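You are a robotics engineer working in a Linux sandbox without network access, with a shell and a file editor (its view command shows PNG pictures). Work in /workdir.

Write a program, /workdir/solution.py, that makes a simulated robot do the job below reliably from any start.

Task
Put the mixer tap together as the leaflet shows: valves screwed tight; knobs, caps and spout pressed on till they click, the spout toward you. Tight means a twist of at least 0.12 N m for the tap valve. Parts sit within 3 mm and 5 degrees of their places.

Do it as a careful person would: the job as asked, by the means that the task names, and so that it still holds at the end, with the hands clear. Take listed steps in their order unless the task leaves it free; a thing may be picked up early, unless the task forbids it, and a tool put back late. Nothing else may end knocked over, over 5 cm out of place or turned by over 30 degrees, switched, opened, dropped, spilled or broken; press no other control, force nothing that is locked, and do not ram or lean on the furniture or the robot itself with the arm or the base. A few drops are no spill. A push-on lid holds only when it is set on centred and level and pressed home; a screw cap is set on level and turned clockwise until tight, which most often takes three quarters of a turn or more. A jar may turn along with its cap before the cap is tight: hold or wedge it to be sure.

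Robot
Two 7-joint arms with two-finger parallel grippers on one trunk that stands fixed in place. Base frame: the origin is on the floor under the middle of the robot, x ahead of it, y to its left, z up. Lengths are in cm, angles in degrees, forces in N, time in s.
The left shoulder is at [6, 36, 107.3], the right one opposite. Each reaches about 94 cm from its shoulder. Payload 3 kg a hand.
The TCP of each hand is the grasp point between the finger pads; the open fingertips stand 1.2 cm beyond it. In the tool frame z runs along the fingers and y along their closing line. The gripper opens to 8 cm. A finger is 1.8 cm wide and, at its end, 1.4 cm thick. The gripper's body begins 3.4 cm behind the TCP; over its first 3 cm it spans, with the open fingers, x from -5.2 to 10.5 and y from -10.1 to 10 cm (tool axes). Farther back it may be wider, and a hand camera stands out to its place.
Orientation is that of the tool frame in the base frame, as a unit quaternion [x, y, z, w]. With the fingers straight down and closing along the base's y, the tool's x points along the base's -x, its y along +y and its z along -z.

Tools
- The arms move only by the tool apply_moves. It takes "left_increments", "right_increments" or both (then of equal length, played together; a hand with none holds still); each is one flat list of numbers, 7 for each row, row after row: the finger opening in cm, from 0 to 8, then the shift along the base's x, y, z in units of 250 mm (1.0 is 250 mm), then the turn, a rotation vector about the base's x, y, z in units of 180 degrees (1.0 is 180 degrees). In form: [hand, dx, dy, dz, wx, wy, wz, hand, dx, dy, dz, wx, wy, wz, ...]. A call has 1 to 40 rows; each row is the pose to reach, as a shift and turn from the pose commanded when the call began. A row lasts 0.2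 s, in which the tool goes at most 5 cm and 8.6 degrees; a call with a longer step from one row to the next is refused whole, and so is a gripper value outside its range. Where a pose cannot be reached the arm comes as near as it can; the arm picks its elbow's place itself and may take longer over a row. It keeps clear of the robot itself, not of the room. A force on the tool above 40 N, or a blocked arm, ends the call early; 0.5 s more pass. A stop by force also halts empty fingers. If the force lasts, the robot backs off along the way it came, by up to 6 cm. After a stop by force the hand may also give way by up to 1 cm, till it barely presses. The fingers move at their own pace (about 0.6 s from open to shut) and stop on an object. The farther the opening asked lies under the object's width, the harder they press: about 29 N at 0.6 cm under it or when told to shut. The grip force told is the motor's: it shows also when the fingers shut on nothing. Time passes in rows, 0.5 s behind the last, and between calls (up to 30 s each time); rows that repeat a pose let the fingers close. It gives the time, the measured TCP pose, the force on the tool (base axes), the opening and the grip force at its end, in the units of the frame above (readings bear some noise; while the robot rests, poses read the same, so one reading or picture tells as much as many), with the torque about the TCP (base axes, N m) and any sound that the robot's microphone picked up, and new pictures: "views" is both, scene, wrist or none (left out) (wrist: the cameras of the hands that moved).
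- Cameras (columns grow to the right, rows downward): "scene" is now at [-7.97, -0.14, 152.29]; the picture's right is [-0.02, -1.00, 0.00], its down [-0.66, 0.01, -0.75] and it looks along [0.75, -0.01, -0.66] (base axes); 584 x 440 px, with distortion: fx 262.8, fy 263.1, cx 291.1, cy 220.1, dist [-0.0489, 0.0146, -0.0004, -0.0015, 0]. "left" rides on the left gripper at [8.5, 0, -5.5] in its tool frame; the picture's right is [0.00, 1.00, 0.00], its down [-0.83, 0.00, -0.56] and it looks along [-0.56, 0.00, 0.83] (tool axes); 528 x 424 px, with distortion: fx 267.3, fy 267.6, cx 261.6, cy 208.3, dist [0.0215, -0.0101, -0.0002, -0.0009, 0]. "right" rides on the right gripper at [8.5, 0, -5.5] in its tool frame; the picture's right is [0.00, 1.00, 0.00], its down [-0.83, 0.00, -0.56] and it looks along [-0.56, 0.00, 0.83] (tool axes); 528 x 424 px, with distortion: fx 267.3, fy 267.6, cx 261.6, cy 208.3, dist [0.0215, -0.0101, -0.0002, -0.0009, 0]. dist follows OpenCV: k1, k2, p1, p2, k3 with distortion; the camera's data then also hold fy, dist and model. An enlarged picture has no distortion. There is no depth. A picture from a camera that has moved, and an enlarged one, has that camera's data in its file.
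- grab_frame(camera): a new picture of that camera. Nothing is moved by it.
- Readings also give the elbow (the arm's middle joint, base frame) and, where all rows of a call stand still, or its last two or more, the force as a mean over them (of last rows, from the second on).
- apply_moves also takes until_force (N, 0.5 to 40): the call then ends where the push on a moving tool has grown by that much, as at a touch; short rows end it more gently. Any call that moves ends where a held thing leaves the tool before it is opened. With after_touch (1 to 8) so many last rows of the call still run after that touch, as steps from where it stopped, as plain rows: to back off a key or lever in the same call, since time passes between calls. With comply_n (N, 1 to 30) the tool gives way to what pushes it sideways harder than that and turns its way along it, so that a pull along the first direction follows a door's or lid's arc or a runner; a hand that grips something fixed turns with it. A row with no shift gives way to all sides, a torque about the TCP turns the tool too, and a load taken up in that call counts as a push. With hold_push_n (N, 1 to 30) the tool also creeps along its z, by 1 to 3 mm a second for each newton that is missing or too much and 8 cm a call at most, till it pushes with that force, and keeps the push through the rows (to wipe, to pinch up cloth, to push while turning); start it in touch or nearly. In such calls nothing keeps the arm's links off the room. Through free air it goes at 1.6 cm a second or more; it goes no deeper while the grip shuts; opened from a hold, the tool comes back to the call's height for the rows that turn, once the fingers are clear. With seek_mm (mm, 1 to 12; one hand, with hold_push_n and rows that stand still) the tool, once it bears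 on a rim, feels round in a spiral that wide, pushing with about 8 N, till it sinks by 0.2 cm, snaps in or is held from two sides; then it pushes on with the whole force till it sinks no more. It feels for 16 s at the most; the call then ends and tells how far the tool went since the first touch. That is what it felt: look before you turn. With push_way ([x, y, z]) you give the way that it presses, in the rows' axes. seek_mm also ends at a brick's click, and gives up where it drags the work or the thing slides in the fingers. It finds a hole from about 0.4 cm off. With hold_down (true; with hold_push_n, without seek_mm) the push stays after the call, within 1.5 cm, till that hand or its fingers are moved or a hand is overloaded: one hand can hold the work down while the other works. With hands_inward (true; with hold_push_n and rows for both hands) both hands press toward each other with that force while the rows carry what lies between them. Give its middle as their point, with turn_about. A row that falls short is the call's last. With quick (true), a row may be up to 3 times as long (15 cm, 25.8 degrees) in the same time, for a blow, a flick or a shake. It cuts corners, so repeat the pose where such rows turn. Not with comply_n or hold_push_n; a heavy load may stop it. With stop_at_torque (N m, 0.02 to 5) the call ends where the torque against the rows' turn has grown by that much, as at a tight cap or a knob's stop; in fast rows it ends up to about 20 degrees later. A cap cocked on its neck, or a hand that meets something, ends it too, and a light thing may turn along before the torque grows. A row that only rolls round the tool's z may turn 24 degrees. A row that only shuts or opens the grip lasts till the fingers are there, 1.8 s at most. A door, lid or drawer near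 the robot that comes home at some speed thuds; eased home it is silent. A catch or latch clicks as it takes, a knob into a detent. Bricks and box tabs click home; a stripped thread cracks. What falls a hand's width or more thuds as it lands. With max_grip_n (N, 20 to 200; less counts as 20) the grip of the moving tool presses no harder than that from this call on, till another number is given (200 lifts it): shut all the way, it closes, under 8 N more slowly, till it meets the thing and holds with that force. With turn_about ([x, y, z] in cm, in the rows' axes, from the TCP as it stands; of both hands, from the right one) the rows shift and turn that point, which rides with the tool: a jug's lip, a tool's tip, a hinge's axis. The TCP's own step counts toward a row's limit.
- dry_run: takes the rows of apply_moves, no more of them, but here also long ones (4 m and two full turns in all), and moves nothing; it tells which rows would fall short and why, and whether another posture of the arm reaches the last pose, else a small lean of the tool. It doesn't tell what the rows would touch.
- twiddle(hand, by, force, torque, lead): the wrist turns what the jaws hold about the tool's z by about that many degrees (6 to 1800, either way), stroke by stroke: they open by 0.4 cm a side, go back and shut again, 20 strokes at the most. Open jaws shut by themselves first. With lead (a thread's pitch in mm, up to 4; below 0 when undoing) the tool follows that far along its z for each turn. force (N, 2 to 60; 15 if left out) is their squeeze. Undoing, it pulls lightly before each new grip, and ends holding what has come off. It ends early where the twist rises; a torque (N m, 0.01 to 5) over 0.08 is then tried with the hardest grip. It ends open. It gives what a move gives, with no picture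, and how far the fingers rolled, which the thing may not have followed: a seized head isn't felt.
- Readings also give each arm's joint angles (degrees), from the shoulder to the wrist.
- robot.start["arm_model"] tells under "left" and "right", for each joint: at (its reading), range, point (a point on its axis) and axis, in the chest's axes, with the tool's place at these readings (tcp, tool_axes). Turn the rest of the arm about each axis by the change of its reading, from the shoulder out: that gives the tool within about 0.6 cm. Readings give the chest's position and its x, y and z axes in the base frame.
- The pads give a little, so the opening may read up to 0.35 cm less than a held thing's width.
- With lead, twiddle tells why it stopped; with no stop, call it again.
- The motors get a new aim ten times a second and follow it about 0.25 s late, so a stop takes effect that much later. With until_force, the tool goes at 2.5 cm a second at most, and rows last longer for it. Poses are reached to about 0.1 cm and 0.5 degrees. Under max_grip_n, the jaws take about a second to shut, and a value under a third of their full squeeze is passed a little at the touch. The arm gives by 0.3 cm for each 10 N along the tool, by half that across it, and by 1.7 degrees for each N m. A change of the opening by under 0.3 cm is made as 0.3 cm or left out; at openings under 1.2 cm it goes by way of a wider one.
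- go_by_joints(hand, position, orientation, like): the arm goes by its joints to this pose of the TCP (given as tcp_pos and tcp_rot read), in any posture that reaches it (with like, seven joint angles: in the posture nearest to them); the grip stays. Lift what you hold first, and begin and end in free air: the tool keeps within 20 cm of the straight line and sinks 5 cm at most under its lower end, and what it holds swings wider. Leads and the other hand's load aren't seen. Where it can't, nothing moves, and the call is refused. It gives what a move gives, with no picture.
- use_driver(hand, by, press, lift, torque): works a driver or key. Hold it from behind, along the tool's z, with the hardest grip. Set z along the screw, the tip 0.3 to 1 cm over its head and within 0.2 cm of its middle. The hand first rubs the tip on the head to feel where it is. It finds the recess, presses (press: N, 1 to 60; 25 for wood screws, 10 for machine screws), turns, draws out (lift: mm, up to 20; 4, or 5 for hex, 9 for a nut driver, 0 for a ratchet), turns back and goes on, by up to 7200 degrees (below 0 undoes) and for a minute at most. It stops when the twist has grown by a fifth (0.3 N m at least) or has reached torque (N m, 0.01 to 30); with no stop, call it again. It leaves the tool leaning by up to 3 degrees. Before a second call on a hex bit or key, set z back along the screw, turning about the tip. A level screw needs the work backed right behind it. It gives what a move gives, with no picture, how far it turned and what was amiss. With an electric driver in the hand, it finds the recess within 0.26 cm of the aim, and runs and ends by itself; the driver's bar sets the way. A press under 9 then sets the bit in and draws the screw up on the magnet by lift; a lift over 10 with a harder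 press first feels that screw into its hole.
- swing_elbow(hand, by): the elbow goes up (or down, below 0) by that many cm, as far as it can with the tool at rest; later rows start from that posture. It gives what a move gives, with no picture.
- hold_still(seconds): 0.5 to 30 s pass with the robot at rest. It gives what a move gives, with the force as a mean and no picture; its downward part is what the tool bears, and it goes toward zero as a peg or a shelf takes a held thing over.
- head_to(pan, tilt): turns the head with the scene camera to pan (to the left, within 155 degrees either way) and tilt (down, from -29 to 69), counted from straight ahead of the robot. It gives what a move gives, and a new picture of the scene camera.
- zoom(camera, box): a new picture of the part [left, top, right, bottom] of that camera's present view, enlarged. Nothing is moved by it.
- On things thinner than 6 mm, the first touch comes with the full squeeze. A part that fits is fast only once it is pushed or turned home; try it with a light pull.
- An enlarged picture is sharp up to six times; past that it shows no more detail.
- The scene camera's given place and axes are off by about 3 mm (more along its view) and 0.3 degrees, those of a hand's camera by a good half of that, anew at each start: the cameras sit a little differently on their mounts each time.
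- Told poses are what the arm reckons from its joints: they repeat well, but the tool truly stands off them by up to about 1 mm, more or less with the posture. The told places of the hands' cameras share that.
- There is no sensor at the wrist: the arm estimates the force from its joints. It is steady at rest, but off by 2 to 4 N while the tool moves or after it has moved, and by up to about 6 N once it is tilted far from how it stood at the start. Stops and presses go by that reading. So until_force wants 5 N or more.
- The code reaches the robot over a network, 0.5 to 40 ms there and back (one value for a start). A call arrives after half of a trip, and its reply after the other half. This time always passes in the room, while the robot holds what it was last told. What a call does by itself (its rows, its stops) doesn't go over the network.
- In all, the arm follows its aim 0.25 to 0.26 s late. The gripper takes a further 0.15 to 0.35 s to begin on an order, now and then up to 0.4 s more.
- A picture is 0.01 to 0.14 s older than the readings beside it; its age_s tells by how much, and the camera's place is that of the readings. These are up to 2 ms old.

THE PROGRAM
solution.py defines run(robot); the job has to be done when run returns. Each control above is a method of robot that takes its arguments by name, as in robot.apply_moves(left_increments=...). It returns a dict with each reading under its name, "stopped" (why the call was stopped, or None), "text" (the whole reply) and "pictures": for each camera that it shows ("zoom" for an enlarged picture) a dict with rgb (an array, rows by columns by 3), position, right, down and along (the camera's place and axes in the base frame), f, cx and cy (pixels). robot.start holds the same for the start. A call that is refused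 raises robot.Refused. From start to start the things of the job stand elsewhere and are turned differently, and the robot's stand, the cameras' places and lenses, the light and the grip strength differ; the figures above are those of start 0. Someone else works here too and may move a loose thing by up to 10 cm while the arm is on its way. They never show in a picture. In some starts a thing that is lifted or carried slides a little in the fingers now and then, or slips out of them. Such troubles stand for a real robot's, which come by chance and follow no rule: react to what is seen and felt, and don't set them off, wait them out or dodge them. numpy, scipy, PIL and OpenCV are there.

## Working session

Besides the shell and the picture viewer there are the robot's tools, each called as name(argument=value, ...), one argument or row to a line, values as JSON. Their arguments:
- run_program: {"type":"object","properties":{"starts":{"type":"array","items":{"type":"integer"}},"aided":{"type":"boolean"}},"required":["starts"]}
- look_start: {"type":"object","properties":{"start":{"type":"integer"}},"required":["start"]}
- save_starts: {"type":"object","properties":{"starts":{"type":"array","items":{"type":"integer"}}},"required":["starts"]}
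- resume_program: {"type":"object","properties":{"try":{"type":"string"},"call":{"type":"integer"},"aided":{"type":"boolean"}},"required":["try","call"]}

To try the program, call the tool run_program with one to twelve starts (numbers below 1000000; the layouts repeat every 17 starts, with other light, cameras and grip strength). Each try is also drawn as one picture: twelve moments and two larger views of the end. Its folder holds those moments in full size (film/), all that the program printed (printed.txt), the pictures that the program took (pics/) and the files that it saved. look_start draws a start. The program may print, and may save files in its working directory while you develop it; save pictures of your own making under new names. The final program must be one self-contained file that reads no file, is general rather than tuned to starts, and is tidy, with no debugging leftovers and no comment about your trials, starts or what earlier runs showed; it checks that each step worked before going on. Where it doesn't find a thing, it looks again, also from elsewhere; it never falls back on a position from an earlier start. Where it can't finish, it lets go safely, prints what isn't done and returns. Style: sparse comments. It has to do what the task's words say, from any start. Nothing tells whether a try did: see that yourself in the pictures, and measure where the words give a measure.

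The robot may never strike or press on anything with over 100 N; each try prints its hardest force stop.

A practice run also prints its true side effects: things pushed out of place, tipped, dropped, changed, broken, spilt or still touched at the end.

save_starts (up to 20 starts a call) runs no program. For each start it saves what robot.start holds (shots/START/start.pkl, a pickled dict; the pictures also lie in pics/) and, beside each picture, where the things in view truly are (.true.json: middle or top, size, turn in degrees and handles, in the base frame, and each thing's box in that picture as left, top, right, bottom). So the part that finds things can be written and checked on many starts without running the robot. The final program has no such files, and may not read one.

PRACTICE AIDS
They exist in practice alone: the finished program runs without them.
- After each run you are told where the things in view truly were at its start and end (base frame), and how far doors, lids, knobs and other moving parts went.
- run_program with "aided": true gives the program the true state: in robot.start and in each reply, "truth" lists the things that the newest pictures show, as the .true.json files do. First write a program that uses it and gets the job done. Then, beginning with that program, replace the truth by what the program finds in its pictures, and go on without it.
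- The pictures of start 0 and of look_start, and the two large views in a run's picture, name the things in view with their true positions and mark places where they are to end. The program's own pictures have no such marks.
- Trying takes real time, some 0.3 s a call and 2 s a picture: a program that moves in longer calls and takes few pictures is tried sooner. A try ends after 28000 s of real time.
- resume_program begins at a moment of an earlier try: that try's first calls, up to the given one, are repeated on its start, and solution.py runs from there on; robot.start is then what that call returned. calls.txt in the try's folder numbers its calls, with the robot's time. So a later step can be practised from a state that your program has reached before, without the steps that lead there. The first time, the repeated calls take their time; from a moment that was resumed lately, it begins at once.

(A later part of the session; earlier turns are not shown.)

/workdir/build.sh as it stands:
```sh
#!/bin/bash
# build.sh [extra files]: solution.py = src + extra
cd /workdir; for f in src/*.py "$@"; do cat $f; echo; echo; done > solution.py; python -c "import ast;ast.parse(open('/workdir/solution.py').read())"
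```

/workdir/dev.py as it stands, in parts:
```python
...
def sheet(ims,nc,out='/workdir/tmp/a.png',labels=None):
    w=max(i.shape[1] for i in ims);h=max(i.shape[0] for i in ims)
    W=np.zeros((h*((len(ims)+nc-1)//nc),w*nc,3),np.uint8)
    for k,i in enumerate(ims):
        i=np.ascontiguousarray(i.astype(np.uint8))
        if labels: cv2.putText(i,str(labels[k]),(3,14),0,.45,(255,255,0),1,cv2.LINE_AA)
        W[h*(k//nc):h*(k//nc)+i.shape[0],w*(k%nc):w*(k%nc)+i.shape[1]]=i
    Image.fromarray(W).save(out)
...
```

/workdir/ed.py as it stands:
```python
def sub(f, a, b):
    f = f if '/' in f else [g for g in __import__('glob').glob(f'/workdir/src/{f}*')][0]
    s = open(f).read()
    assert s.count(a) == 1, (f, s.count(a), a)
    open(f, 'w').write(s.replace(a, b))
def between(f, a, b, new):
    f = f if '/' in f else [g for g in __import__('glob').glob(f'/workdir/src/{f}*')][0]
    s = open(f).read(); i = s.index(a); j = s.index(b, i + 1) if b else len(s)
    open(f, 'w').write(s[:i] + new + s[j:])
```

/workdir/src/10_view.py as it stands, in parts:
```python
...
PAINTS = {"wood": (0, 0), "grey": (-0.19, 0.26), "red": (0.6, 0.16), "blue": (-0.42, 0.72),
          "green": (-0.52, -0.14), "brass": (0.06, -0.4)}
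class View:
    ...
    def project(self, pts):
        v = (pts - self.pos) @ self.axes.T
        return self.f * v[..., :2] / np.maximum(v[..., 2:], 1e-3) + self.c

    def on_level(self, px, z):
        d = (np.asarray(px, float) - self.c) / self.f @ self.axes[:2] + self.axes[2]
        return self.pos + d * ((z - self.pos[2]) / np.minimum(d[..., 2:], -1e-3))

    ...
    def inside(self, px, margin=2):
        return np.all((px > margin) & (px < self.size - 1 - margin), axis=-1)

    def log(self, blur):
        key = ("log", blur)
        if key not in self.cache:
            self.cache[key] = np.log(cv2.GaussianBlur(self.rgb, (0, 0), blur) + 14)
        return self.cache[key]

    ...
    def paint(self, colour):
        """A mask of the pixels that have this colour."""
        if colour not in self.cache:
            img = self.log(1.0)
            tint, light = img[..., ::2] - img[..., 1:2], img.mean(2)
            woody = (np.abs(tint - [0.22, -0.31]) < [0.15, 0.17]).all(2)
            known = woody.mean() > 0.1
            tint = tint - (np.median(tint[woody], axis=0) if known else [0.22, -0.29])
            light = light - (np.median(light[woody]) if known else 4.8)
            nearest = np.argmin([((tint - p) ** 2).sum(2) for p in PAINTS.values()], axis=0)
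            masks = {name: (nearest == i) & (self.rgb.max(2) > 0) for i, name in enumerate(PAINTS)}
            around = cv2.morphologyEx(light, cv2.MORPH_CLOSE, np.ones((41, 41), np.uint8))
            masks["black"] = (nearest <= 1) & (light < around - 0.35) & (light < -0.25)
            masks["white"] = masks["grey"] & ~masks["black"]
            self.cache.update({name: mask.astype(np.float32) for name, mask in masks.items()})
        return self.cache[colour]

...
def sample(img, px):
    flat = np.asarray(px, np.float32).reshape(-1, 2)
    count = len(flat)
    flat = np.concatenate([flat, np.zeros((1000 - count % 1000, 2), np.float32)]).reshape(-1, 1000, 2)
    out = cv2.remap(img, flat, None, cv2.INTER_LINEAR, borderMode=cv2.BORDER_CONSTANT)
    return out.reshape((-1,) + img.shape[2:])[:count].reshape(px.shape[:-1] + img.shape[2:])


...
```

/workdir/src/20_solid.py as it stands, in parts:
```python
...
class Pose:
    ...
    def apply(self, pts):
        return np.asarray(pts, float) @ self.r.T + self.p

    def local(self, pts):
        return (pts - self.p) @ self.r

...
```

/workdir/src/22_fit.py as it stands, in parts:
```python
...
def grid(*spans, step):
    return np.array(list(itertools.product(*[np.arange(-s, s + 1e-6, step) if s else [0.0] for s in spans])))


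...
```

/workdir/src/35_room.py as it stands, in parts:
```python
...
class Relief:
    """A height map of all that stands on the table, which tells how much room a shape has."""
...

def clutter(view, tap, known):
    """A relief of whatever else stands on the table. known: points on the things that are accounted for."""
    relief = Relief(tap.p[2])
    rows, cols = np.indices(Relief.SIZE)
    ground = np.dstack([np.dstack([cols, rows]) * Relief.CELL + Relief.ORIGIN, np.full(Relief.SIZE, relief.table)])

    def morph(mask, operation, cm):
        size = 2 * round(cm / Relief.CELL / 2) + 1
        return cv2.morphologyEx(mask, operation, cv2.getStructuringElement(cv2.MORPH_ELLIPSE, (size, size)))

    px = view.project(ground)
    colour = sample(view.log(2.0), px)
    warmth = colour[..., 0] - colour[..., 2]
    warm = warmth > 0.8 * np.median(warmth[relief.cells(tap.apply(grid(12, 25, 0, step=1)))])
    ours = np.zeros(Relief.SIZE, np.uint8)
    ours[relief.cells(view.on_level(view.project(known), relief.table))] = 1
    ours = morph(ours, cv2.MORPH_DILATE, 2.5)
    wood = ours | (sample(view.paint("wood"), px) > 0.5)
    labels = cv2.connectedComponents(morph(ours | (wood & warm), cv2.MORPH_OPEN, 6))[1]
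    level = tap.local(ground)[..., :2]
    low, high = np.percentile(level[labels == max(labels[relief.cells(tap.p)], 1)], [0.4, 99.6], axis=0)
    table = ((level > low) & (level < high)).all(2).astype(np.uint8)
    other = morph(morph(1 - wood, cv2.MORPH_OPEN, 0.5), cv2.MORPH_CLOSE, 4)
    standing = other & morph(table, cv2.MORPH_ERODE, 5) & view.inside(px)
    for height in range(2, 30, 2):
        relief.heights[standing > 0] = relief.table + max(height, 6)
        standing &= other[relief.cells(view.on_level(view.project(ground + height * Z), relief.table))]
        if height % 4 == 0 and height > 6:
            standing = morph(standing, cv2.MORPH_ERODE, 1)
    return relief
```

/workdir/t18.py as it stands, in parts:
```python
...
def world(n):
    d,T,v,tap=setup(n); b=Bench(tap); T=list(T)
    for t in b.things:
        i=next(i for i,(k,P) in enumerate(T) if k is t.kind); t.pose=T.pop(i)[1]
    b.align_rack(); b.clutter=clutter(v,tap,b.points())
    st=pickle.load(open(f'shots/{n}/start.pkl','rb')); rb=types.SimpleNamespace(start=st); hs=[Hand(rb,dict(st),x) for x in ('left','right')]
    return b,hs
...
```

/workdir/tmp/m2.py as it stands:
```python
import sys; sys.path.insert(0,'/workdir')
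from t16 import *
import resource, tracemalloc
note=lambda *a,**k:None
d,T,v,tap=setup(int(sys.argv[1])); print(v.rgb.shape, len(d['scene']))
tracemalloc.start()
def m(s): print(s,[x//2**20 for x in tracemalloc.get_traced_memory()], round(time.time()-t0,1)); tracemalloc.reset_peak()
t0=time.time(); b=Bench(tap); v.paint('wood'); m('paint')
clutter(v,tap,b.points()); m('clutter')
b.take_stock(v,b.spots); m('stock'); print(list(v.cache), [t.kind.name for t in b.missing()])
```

```bash
cd /workdir && python - <<'EOF'
from ed import *
sub('10', '''            tint = tint - (np.median(tint[woody], axis=0) if known else [0.22, -0.29])
''', '''            tint -= np.median(tint[woody], axis=0) if known else np.float32([0.22, -0.29])
''')
sub('10', '''            nearest = np.argmin([((tint - p) ** 2).sum(2) for p in PAINTS.values()], axis=0)
            masks = {name: (nearest == i) & (self.rgb.max(2) > 0) for i, name in enumerate(PAINTS)}
''', '''            nearest = np.argmin([((tint - np.float32(p)) ** 2).sum(2) for p in PAINTS.values()], axis=0)
            nearest[self.rgb.max(2) == 0] = len(PAINTS)
            masks = {name: nearest == i for i, name in enumerate(PAINTS)}
''')
between('35', 'def clutter(', None, '''def clutter(view, tap, known):
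    """A relief of whatever else stands on the table. known: points on the things that are accounted for."""
    relief, cell = Relief(tap.p[2]), 2 * Relief.CELL
    rows, cols = np.indices(np.array(Relief.SIZE) // 2)
    ground = np.dstack([np.dstack([cols, rows]) * cell + Relief.ORIGIN, np.full(rows.shape, relief.table)])

    def cells(pts):
        return tuple(index // 2 for index in relief.cells(pts))

    def morph(mask, operation, cm):
        size = 2 * round(cm / cell / 2) + 1
        return cv2.morphologyEx(mask, operation, cv2.getStructuringElement(cv2.MORPH_ELLIPSE, (size, size)))

    px = view.project(ground)
    colour = sample(view.log(2.0), px)
    warmth = colour[..., 0] - colour[..., 2]
    warm = warmth > 0.8 * np.median(warmth[cells(tap.apply(grid(12, 25, 0, step=1)))])
    ours, heights = np.zeros(rows.shape, np.uint8), np.zeros(rows.shape, np.float32)
    ours[cells(view.on_level(view.project(known), relief.table))] = 1
    ours = morph(ours, cv2.MORPH_DILATE, 2.5)
    wood = ours | (sample(view.paint("wood"), px) > 0.5)
    labels = cv2.connectedComponents(morph(ours | (wood & warm), cv2.MORPH_OPEN, 6))[1]
    level = tap.local(ground)[..., :2]
    low, high = np.percentile(level[labels == max(labels[cells(tap.p)], 1)], [0.4, 99.6], axis=0)
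    table = ((level > low) & (level < high)).all(2).astype(np.uint8)
    other = morph(morph(1 - wood, cv2.MORPH_OPEN, 0.5), cv2.MORPH_CLOSE, 4)
    standing = other & morph(table, cv2.MORPH_ERODE, 5) & view.inside(px)
    for height in range(2, 30, 2):
        heights[standing > 0] = relief.table + max(height, 6)
        standing &= other[cells(view.on_level(view.project(ground + height * Z), relief.table))]
        if height % 4 == 0 and height > 6:
            standing = morph(standing, cv2.MORPH_ERODE, 1)
    relief.heights = heights.repeat(2, 0).repeat(2, 1)
    return relief
''')
EOF
python tmp/m2.py 1; cat > tmp/c.py <<'EOF'
import sys; sys.path.insert(0,'/workdir')
from t18 import *
ims=[]
for n in (0,1,3,6,9,12):
    b,hs=world(n); h=b.relief().heights; im=cv2.applyColorMap(np.clip((h-73)*9,0,255).astype(np.uint8),cv2.COLORMAP_JET)[...,::-1]
    ims.append(cv2.resize(im.transpose(1,0,2)[::-1,::-1],None,fx=.38,fy=.38,interpolation=cv2.INTER_NEAREST))
sheet(ims,3,labels=[0,1,3,6,9,12])
EOF
python tmp/c.py; ./build.sh
```

```text
(905, 1581, 3) 6
paint [66, 149] 0.7
clutter [82, 155] 1.4
stock [164, 347] 29.8
[('log', 1.0), 'wood', 'grey', 'red', 'blue', 'green', 'brass', 'black', 'white', ('log', 2.0), ('log', 1.5), ('field', 1.5), ('field', 1), 'root', ('log', 2.5), ('field', 2.5)] []
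```

View /workdir/tmp/a.png

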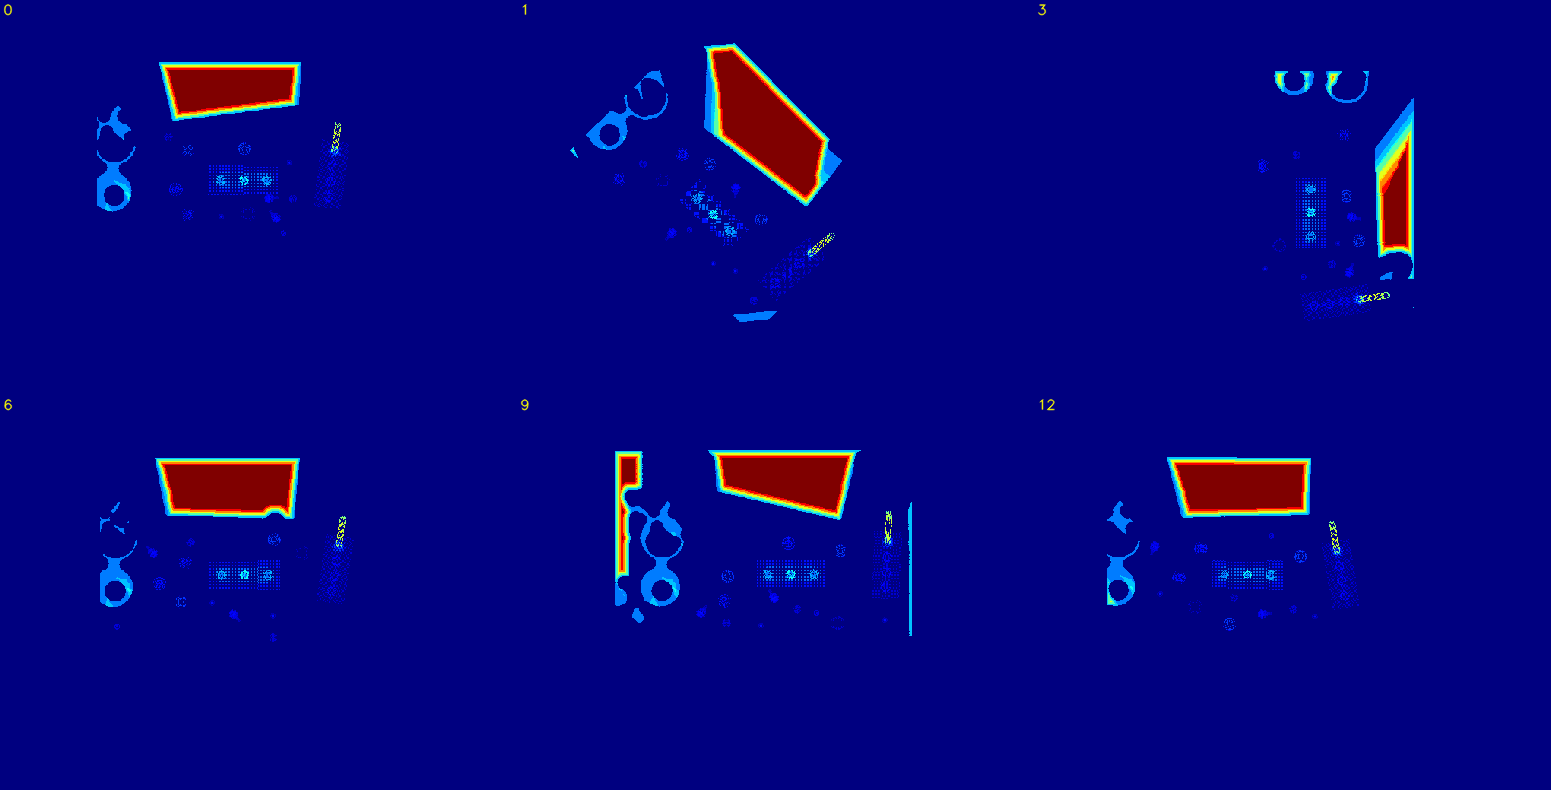

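run_program(
  starts=[17,19,20,21,22,23],
  aided=true,
)

```text
start 17: the program ran to its end; ended at 1027 s after 408 calls; force stops 0; side effects: none; picture: runs/028_start17/film.png
truly, at the start (base frame, cm): valve seal middle [70.4, -23.0, 76.4], turned 173.0 degrees; valve seal middle [75.4, -23.7, 76.4], turned 173.0 degrees; spout ring middle [80.3, -24.3, 76.4], turned 173.0 degrees; spout collar middle [64.7, 3.5, 74.6], turned 126.0 degrees; flow insert middle [58.4, -8.1, 74.8], turned 17.0 degrees; washer jumper middle [63.8, 12.3, 75.4], turned 37.0 degrees; valve shroud middle [85.7, 23.3, 76.1], turned 55.0 degrees; washer jumper middle [81.6, -10.1, 75.4], turned 25.0 degrees; valve shroud middle [86.2, 4.7, 76.1], turned 147.0 degrees; tap valve middle [64.1, -5.1, 75.1], turned 39.0 degrees; tap knob middle [72.8, 27.3, 75.5], turned 81.0 degrees; red index cap middle [90.0, 29.7, 74.8], turned 1.0 degrees; tap valve middle [69.9, -4.3, 75.1], turned -83.0 degrees; tap knob middle [64.4, 23.3, 75.5], turned -144.0 degrees; blue index cap middle [69.7, -11.2, 74.8], turned -70.0 degrees; swan-neck spout middle [89.6, -25.5, 83.1], turned 83.0 degrees
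truly, at the end (base frame, cm): spout ring middle [76.0, 5.0, 84.0], turned -98.0 degrees; spout collar middle [76.0, 5.0, 80.2], turned 141.0 degrees; flow insert middle [76.0, 5.0, 80.6], turned 46.0 degrees; washer jumper middle [76.0, 12.6, 81.6], turned 52.0 degrees; valve shroud middle [76.0, 12.6, 81.7], turned 85.0 degrees; washer jumper middle [76.0, -2.7, 81.6], turned 25.0 degrees; valve shroud middle [76.0, -2.6, 81.7], turned -149.0 degrees; tap valve middle [76.0, -2.6, 83.3], turned -119.0 degrees; tap knob middle [76.0, 12.6, 85.5], turned 81.0 degrees; red index cap middle [76.0, 12.6, 87.3], turned -4.0 degrees; tap valve middle [76.0, 12.6, 83.3], turned -135.0 degrees; tap knob middle [76.0, -2.6, 85.6], turned -159.0 degrees; blue index cap middle [76.0, -2.6, 87.4], turned -70.0 degrees; swan-neck spout middle [71.7, 4.9, 90.0], turned -90.0 degrees; igniter button cap middle [61.0, 65.6, 75.6], turned 180.0 degrees; hob knob middle [61.2, 55.2, 75.2], turned -110.0 degrees
The tap is assembled.

start 19: the program ran to its end; ended at 1128 s after 446 calls; force stops 0; side effects: none; picture: runs/028_start19/film.png
truly, at the start (base frame, cm): valve seal middle [64.2, -21.8, 76.4], turned -173.0 degrees; valve seal middle [69.1, -21.2, 76.4], turned -173.0 degrees; spout ring middle [74.1, -20.6, 76.4], turned -173.0 degrees; spout collar middle [62.9, 4.1, 74.6], turned 173.0 degrees; flow insert middle [57.4, 9.1, 74.8], turned -22.0 degrees; washer jumper middle [63.1, 20.1, 75.4], turned -178.0 degrees; valve shroud middle [85.4, 24.2, 76.1], turned 155.0 degrees; washer jumper middle [61.4, -9.8, 75.4], turned 179.0 degrees; valve shroud middle [64.7, -4.1, 76.1], turned -80.0 degrees; tap valve middle [66.2, 13.4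, 75.1], turned -180.0 degrees; tap knob middle [84.2, 39.4, 75.5], turned 173.0 degrees; red index cap middle [74.1, 29.4, 74.8], turned 27.0 degrees; tap valve middle [73.0, -8.0, 75.1], turned -13.0 degrees; tap knob middle [67.0, 35.4, 75.5], turned -85.0 degrees; blue index cap middle [87.7, -5.4, 74.8], turned -157.0 degrees; swan-neck spout middle [83.3, -19.6, 83.1], turned 97.0 degrees
truly, at the end (base frame, cm): valve seal middle [76.0, 2.4, 81.6], turned 158.0 degrees; spout ring middle [76.0, 10.0, 84.0], turned -99.0 degrees; spout collar middle [76.1, 10.0, 80.2], turned -172.0 degrees; flow insert middle [76.1, 10.0, 80.6], turned 8.0 degrees; washer jumper middle [76.0, 17.6, 81.6], turned -178.0 degrees; valve shroud middle [76.0, 2.5, 81.7], turned 109.0 degrees; washer jumper middle [75.9, 2.4, 81.6], turned -151.0 degrees; valve shroud middle [76.0, 17.6, 81.7], turned -21.0 degrees; tap valve middle [76.0, 17.6, 83.3], turned 75.0 degrees; tap knob middle [76.0, 2.4, 85.5], turned -172.0 degrees; red index cap middle [76.0, 17.6, 87.3], turned 13.0 degrees; tap valve middle [76.0, 2.4, 83.3], turned 59.0 degrees; tap knob middle [76.0, 17.6, 85.5], turned -85.0 degrees; blue index cap middle [76.0, 2.4, 87.4], turned 156.0 degrees; swan-neck spout middle [71.7, 10.1, 90.0], turned -91.0 degrees; hob knob middle [61.2, 60.2, 75.2], turned -110.0 degrees
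Trying again: the tap valve doesn't sit right.
Trying again: the blue index cap is no longer where it was.
The tap is assembled.

start 20: the program ran to its end; ended at 988 s after 397 calls; force stops 0; side effects: none; picture: runs/028_start20/film.png
truly, at the start (base frame, cm): valve seal middle [34.4, -7.0, 76.4], turned 98.0 degrees; valve seal middle [35.1, -11.9, 76.4], turned 98.0 degrees; spout ring middle [35.9, -16.9, 76.4], turned 98.0 degrees; spout collar middle [54.4, 4.4, 74.6], turned -101.0 degrees; flow insert middle [44.0, -3.6, 74.8], turned -95.0 degrees; washer jumper middle [46.7, 9.0, 75.4], turned -101.0 degrees; valve shroud middle [70.6, -17.7, 76.1], turned 30.0 degrees; washer jumper middle [55.0, -14.8, 75.4], turned -48.0 degrees; valve shroud middle [55.9, -21.7, 76.1], turned -100.0 degrees; tap valve middle [63.5, -20.3, 75.1], turned -103.0 degrees; tap knob middle [90.7, -16.9, 75.5], turned -125.0 degrees; red index cap middle [84.1, -1.3, 74.8], turned -137.0 degrees; tap valve middle [46.3, -19.0, 75.1], turned -23.0 degrees; tap knob middle [80.5, 9.9, 75.5], turned 57.0 degrees; blue index cap middle [48.1, -12.9, 74.8], turned -59.0 degrees; swan-neck spout middle [37.2, -26.1, 83.1], turned 8.0 degrees
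truly, at the end (base frame, cm): valve seal middle [57.4, -6.0, 81.6], turned 128.0 degrees; valve seal middle [72.6, -6.0, 81.6], turned 135.0 degrees; spout ring middle [65.0, -6.0, 84.0], turned 173.0 degrees; spout collar middle [65.0, -5.9, 80.2], turned -116.0 degrees; flow insert middle [65.0, -6.0, 80.6], turned -63.0 degrees; washer jumper middle [72.5, -6.0, 81.6], turned -132.0 degrees; valve shroud middle [57.5, -5.9, 81.7], turned 45.0 degrees; washer jumper middle [57.5, -5.9, 81.6], turned -48.0 degrees; valve shroud middle [72.7, -5.9, 81.7], turned -39.0 degrees; tap valve middle [72.6, -6.0, 83.3], turned -135.0 degrees; tap knob middle [57.4, -6.0, 85.6], turned -80.0 degrees; red index cap middle [72.6, -6.0, 87.3], turned -137.0 degrees; tap valve middle [57.4, -6.0, 83.3], turned -163.0 degrees; tap knob middle [72.6, -6.0, 85.5], turned 43.0 degrees; blue index cap middle [57.4, -6.0, 87.3], turned -30.0 degrees; swan-neck spout middle [65.0, -1.7, 90.0], turned 180.0 degrees
The tap is assembled.

start 21: the program ran to its end; ended at 945 s after 364 calls; force stops 0; side effects: none; picture: runs/028_start21/film.png
truly, at the start (base frame, cm): valve seal middle [75.8, -24.3, 76.4], turned 171.0 degrees; valve seal middle [80.7, -25.1, 76.4], turned 171.0 degrees; spout ring middle [85.7, -25.9, 76.4], turned 171.0 degrees; spout collar middle [73.5, 21.7, 74.6], turned -116.0 degrees; flow insert middle [79.8, 24.4, 74.8], turned -170.0 degrees; washer jumper middle [84.6, -8.0, 75.4], turned -14.0 degrees; valve shroud middle [80.5, 18.6, 76.1], turned -92.0 degrees; washer jumper middle [72.8, -14.3, 75.4], turned 174.0 degrees; valve shroud middle [88.5, 10.2, 76.1], turned -9.0 degrees; tap valve middle [84.5, 30.5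, 75.1], turned -117.0 degrees; tap knob middle [62.8, 13.4, 75.5], turned 17.0 degrees; red index cap middle [65.2, 24.0, 74.8], turned -82.0 degrees; tap valve middle [67.7, 2.6, 75.1], turned 134.0 degrees; tap knob middle [69.8, 30.6, 75.5], turned 42.0 degrees; blue index cap middle [78.3, -11.2, 74.8], turned -15.0 degrees; swan-neck spout middle [94.8, -27.4, 83.1], turned 81.0 degrees
truly, at the end (base frame, cm): valve seal middle [76.0, 12.6, 81.6], turned 147.0 degrees; valve seal middle [76.0, -2.6, 81.6], turned 155.0 degrees; spout ring middle [76.0, 5.0, 84.0], turned -173.0 degrees; spout collar middle [76.0, 4.9, 80.2], turned -131.0 degrees; flow insert middle [76.0, 4.9, 80.6], turned -170.0 degrees; valve shroud middle [76.0, 12.6, 81.7], turned -77.0 degrees; washer jumper middle [76.0, 12.5, 81.6], turned -172.0 degrees; valve shroud middle [88.5, 10.2, 76.1], turned -9.0 degrees; tap valve middle [76.0, -2.6, 83.3], turned -4.0 degrees; tap knob middle [64.1, 18.9, 75.5], turned 1.0 degrees; red index cap middle [65.2, 24.0, 74.8], turned -82.0 degrees; tap valve middle [76.0, 12.6, 83.3], turned -76.0 degrees; tap knob middle [69.8, 30.6, 75.5], turned 42.0 degrees; blue index cap middle [78.3, -11.2, 74.8], turned -15.0 degrees; swan-neck spout middle [95.1, -27.7, 83.1], turned 82.0 degrees; igniter button cap middle [61.0, 65.6, 75.6], turned 180.0 degrees
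Trying again: the jaws didn't close on the valve seal.
Trying again: the valve seal slipped out of the hand.
Trying again: the right hand didn't get there.
Trying again: the tap valve slipped out of the hand.
Trying again: the left hand didn't get there.
Trying again: the left hand didn't get there.
Trying again: the tap valve slipped out of the hand.
Trying again: the left hand didn't get there.
Trying again: the left hand didn't get there.
Trying again: the left hand didn't get there.
Trying again: the left hand didn't get there.
Trying again: the left hand didn't get there.
Stopped: the left hand didn't get there.
Not fitted: valve shroud, tap knob, tap knob, red index cap, blue index cap, swan-neck spout.

start 22: the program ran to its end; ended at 477 s after 160 calls; force stops 0; side effects: none; picture: runs/028_start22/film.png
truly, at the start (base frame, cm): valve seal middle [72.2, -17.1, 76.4], turned 165.0 degrees; valve seal middle [77.0, -18.4, 76.4], turned 165.0 degrees; spout ring middle [81.8, -19.6, 76.4], turned 165.0 degrees; spout collar middle [66.0, 12.5, 74.6], turned 93.0 degrees; flow insert middle [88.0, 26.0, 74.8], turned 102.0 degrees; washer jumper middle [61.9, -7.9, 75.4], turned -129.0 degrees; valve shroud middle [85.7, 33.6, 76.1], turned 57.0 degrees; washer jumper middle [64.2, -22.4, 75.4], turned 102.0 degrees; valve shroud middle [62.9, -14.2, 76.1], turned -141.0 degrees; tap valve middle [64.7, 33.4, 75.1], turned 57.0 degrees; tap knob middle [83.1, 10.6, 75.5], turned 59.0 degrees; red index cap middle [62.8, 19.4, 74.8], turned -121.0 degrees; tap valve middle [65.7, -2.1, 75.1], turned 102.0 degrees; tap knob middle [58.9, 45.6, 75.5], turned 153.0 degrees; blue index cap middle [61.1, 3.0, 74.8], turned 96.0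 degrees; swan-neck spout middle [90.8, -22.0, 83.1], turned 75.0 degrees
truly, at the end (base frame, cm): valve seal middle [72.2, -17.1, 76.4], turned 165.0 degrees; valve seal middle [77.0, -18.4, 76.4], turned 165.0 degrees; spout ring middle [81.8, -19.6, 76.4], turned 165.0 degrees; spout collar middle [76.0, 4.9, 80.2], turned 78.0 degrees; flow insert middle [76.0, 4.9, 80.6], turned 87.0 degrees; washer jumper middle [61.1, -5.7, 74.6], turned 152.0 degrees; valve shroud middle [85.7, 33.6, 76.1], turned 57.0 degrees; valve shroud middle [62.9, -14.2, 76.1], turned -141.0 degrees; tap valve middle [64.7, 33.4, 75.1], turned 57.0 degrees; tap knob middle [61.0, 10.9, 75.5], turned 62.0 degrees; red index cap middle [62.8, 19.4, 74.8], turned -121.0 degrees; tap valve middle [70.0, 24.5, 75.1], turned 90.0 degrees; tap knob middle [58.9, 45.6, 75.5], turned 153.0 degrees; blue index cap middle [61.1, 3.0, 74.8], turned 96.0 degrees; swan-neck spout middle [90.8, -22.0, 83.1], turned 75.0 degrees; igniter button cap middle [61.0, 65.6, 75.6], turned 180.0 degrees
Trying again: the left hand didn't get there.
Trying again: the washer jumper slipped out of the hand.
Trying again: the jaws didn't close on the washer jumper.
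Trying again: the washer jumper is no longer where it was.
Trying again: there is no way on with the washer jumper.
Trying again: there is no way on with the washer jumper.
Trying again: there is no way on with the washer jumper.
Trying again: there is no way on with the washer jumper.
Trying again: there is no way on with the washer jumper.
Stopped: there is no way on with the washer jumper.
Not fitted: washer jumper, valve seal, valve seal, spout ring, tap valve, tap valve, valve shroud, valve shroud, tap knob, tap knob, red index cap, blue index cap, swan-neck spout.

start 23: the program ran to its end; ended at 848 s after 309 calls; force stops 0; side effects: mixer valve red is still touched; picture: runs/028_start23/film.png
truly, at the start (base frame, cm): valve seal middle [70.6, -24.0, 76.4], turned 171.0 degrees; valve seal middle [75.5, -24.8, 76.4], turned 171.0 degrees; spout ring middle [80.5, -25.5, 76.4], turned 171.0 degrees; spout collar middle [83.1, -14.2, 74.6], turned 142.0 degrees; flow insert middle [58.9, 46.6, 74.8], turned -135.0 degrees; washer jumper middle [66.7, 15.4, 75.4], turned -30.0 degrees; valve shroud middle [67.0, 25.6, 76.1], turned -11.0 degrees; washer jumper middle [62.5, -4.7, 75.4], turned 142.0 degrees; valve shroud middle [87.6, -5.1, 76.1], turned 109.0 degrees; tap valve middle [83.7, 35.3, 75.1], turned 43.0 degrees; tap knob middle [73.0, 32.6, 75.5], turned 157.0 degrees; red index cap middle [86.6, 22.4, 74.8], turned 174.0 degrees; tap valve middle [62.3, 7.7, 75.1], turned -136.0 degrees; tap knob middle [79.9, 24.2, 75.5], turned 142.0 degrees; blue index cap middle [55.3, -4.6, 74.7], turned -144.0 degrees; swan-neck spout middle [89.6, -27.0, 83.1], turned 81.0 degrees
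truly, at the end (base frame, cm): valve seal middle [76.0, -2.6, 81.6], turned -145.0 degrees; spout ring middle [76.0, 5.0, 84.0], turned -159.0 degrees; spout collar middle [76.0, 5.1, 80.2], turned 142.0 degrees; flow insert middle [76.0, 5.0, 80.6], turned -166.0 degrees; washer jumper middle [76.0, -2.6, 81.6], turned -29.0 degrees; valve shroud middle [67.0, 25.6, 76.1], turned -11.0 degrees; washer jumper middle [76.0, 12.6, 81.6], turned -178.0 degrees; valve shroud middle [87.6, -5.1, 76.1], turned 109.0 degrees; tap valve middle [76.0, -2.6, 83.3], turned 88.0 degrees; tap knob middle [73.0, 32.6, 75.5], turned 157.0 degrees; red index cap middle [86.6, 22.4, 74.8], turned 174.0 degrees; tap valve middle [76.0, 12.6, 83.3], turned -59.0 degrees; tap knob middle [79.9, 24.2, 75.5], turned 142.0 degrees; blue index cap middle [55.3, -4.6, 74.7], turned -144.0 degrees; swan-neck spout middle [89.6, -27.0, 83.1], turned 81.0 degrees; parts board middle [78.3, -25.2, 75.7], turned -99.0 degrees
Trying again: the valve seal doesn't go on.
Trying again: the tap valve doesn't sit right.
Trying again: the right hand didn't get there.
Trying again: the right hand didn't get there.
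Trying again: the right hand didn't get there.
Trying again: the right hand didn't get there.
Stopped: the right hand didn't get there.
Stopped: the right hand didn't get there.
Not fitted: tap valve, valve shroud, valve shroud, tap knob, tap knob, red index cap, blue index cap, swan-neck spout.
```

```bash
cd /workdir; python an.py 028_start17 028_start19 028_start20 028_start21 | cut -c1-330
```

```text
028_start17 left', 0.0, False) q=[-11, 4] mb=555 t=972 real=1088 cpu=223
  22 later tap valve inf inf
  25 aside tap valve 42.229
  102 replan 0.375 0.5
  119 held tap valve 2.44 [2.075 0. 0.48] 0.235 [2.38 -0.015 0.499] [-1. 0.008 0.01] 0.48 [2.042 -0.009 0.717] [-1. 0.008 -0.002] TRUE d[-0.03 0.34 0.06] tilt 45 x [-0.004 -0.708 -0.706]
  120 slid [0.009 0.191 -0.144]
  140 slid [-0.094 0.098 -0.069]
  177 after valve shroud 0.629 [0.001 -0.002 -1.726] [0.007 0.004 1.] TRUE d[0.04 0.02 -0.26] tilt 0
  211 slid [0.162 -0.162 -0.117]
  224 slid [0.183 0.104 -0.293]
028_start19 ft', 0.0, False) q=[-19, 10] mb=555 t=1072 real=1093 cpu=216
  22 later tap valve inf inf
  25 aside tap valve 31.948
  30 later blue index cap 5.546 inf
  31 aside blue index cap 18.381
  84 held valve seal 1.27 [0.357 0. 1.318] 0.265 [0.014 -0.048 1.319] [-0.209 -0.001 -0.978] 0.408 [-0.123 -0.012 1.548] [-0.081 0.001 -0.997] TRUE d[-0.3 -0.17 0.02] tilt 5 x [-0.696 -0.688 -0.205]
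  86 in [] [0.01 0.055 0.436] 0.43 [0.5 -0.4 -0.7] TRUE d[-0.34 -0.19 0.01] tilt 5
  102 replan 0.25 0.375
  127 mark 0.297 [-0.018 -0.048 -0.002]
  132 seated True False True
  133 event left twiddle it has come off its thread and is still held ['fingers rolled: -571.0', 'strokes: 5', 'stopped: it has come off its thread and is still held'] [76. 17.61 84.71] 2.17
  134 undo ['fingers rolled: -571.0', 'strokes: 5', 'stopped: it has come off its thread and is still held'] [-0.011 0.079 3.259] 2.17
  136 TROUBLE the tap valve doesn't sit right
  143 held tap valve 0.7 [0.002 0. 4.263] 0.186 [0.181 0.006 4.267] [0.009 0.002 -1.] 0.432 [-0.002 -0.023 4.742] [0.002 0.005 -1.] TRUE d[0.06 0.11 -0.55] tilt 0 x [-0.254 -0.967 0.006]
  144 slid [0.023 -0.005 -0.479]
  229 sight blue index cap 0.004 [60.378 9.24 74.05] [-0.642 0.747 -0.001] [0. -0. 1.] TRUE d[-1.58 4.46 -0.] tilt 0
  230 TROUBLE the blue index cap is no longer where it was
  231 hunt [63.021 8.991 74.051] ['blue index cap']
  249 sight swan-neck spout 0.496 [78.944 -20.181 75.266] [0.093 -0.106 0.015] [0.039 0.012 0.999] TRUE d[-0.28 0.12 0.22] tilt 2
  266 after swan-neck spout 0.421 [-0.039 -0.001 -2.018] [-0.01 0.005 1.] TRUE d[0.19 0.01 0.41] tilt 0
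028_start20 'right', 0.0, False) q=[9, 2] mb=557 t=935 real=1025 cpu=207
  92 replan 0.25 0.375
  106 plan tap valve 25.372 ('right', 108.0, False) q=[2, -13] mb=557 t=310 real=464 cpu=123
  130 plan tap valve 34.926 ('left', 109.98309917735774, True) q=[21, -4] mb=557 t=488 real=643 cpu=149
  215 slid [-0.043 -0.016 -0.17]
  247 after swan-neck spout 0.464 [0. 0.042 -1.963] [-0.001 -0.002 1.] TRUE d[-0.08 -0.19 0.3] tilt 0
028_start21 99999996, False) q=[-87, -10] mb=630 t=930 real=1020 cpu=209
  22 later tap valve inf inf
  25 aside tap valve 34.098
  37 slid [0.02 0.071 0.116]
  88 in [] [-0.015 0.031 0.34] 0.33 [-0.8 0.2 1.8] TRUE d[-0.13 0.3 0.09] tilt 1
  95 TROUBLE the jaws didn't close on the valve seal
  100 event right apply_moves stopped in row 3 (right hand): the held thing left the tool; the commanded pose is now the measured one ['stopped in row 3 (right hand): the held thing left the tool; the commanded pose is now the measu
  101 TROUBLE the valve seal slipped out of the hand
  102 hunt [80.991 -26.002 73.967] ['valve seal']
  112 after valve seal 0.305 [-0.239 0.339 -0.073] [-0.033 -0.035 0.999] TRUE d[-0.06 0.04 0.21] tilt 14
  113 seated True False True
  114 nudge [-0.189 0.391 -1.572] 0.847
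  119 replan 0.25 0.375
  137 event right apply_moves stopped in row 5 (right hand): the held thing left the tool; the commanded pose is now the measured one ['heard: thud', 'stopped in row 5 (right hand): the held thing left the tool; the commanded pose i
  138 travel ['heard: thud', 'stopped in row 5 (right hand): the held thing left the tool; the commanded pose is now the measured one'] [-7.175 -8.422 -0.037] [13.5 19. 4.9 117.8 -21.6 50.3 -56.6]
  139 TROUBLE the right hand didn't get there
  140 hunt [62.988 -20.01 73.967] ['tap valve']
  170 travel ['left hand out of reach, approached as far as the arm can: row 10 (row 10: joint 1 at its end (1 is at the shoulder); short by 2.9 cm and 6.0 degrees)'] [19.464 29.531 -4.397] [163.8 -88.7 -93.5 48.3 -73.7 88.7 -86.]
  171 TROUBLE the left hand didn't get there
  175 event left apply_moves stopped in row 8 (left hand): the held thing left the tool; the commanded pose is now the measured one ['heard: thud', 'stopped in row 8 (left hand): the held thing left the tool; the commanded pose is n
  176 travel ['heard: thud', 'stopped in row 8 (left hand): the held thing left the tool; the commanded pose is now the measured one'] [18.338 23.711 0.053] [159.9 -70.9 -113.6 61.7 -55. 80. -84.1]
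  177 TROUBLE the left hand didn't get there
  179 hunt [78.971 17.997 73.967] ['tap valve']
  185 replan 0.375 0.5
  186 plan tap valve 26.788 ('left', 108.0, False) q=[-118, 6] mb=630 t=700 real=845 cpu=197
  222 travel ['left hand out of reach, approached as far as the arm can: row 13 (row 13: joint 1 at its end (1 is at the shoulder); short by 1.1 cm and 7.0 degrees)'] [-2.103 0.451 6.483] [163.7 -92.3 -87.5 58.7 -107.7 73.7 -122.9]
  223 TROUBLE the left hand didn't get there
  226 travel ['left hand out of reach, approached as far as the arm can: row 12 (row 12: joint 1 at its end (1 is at the shoulder); short by 0.4 cm and 3.0 degrees)'] [-2.423 0.571 11.563] [163.9 -84.8 -91.3 58.3 -98.8 75.4 -120.9]
  227 TROUBLE the left hand didn't get there
  230 travel ['left hand out of reach, approached as far as the arm can: row 13 (row 13: joint 1 at its end (1 is at the shoulder); short by 1.2 cm and 7.0 degrees)'] [-2.143 0.531 11.683] [163.8 -87.2 -87.6 58.4 -103.1 76.4 -123.6]
  231 TROUBLE the left hand didn't get there
  234 travel ['left hand out of reach, approached as far as the arm can: row 12 (row 12: joint 1 at its end (1 is at the shoulder); short by 1.3 cm and 8.0 degrees)'] [-2.293 0.611 11.783] [163.8 -86.9 -87.7 58.4 -102.4 76.9 -122.7]
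  235 TROUBLE the left hand didn't get there
  238 travel ['left hand out of reach, approached as far as the arm can: row 12 (row 12: joint 1 at its end (1 is at the shoulder); short by 1.2 cm and 7.0 degrees)'] [-2.313 0.521 11.753] [163.8 -86.9 -87.8 58.6 -102.7 76.7 -122.7]
  239 TROUBLE the left hand didn't get there
  242 travel ['left hand out of reach, approached as far as the arm can: row 12 (row 12: joint 1 at its end (1 is at the shoulder); short by 1.2 cm and 7.0 degrees)'] [-2.333 0.501 11.753] [163.6 -87.1 -87.5 58.8 -102.7 76.6 -122.6]
  243 TROUBLE the left hand didn't get there
```

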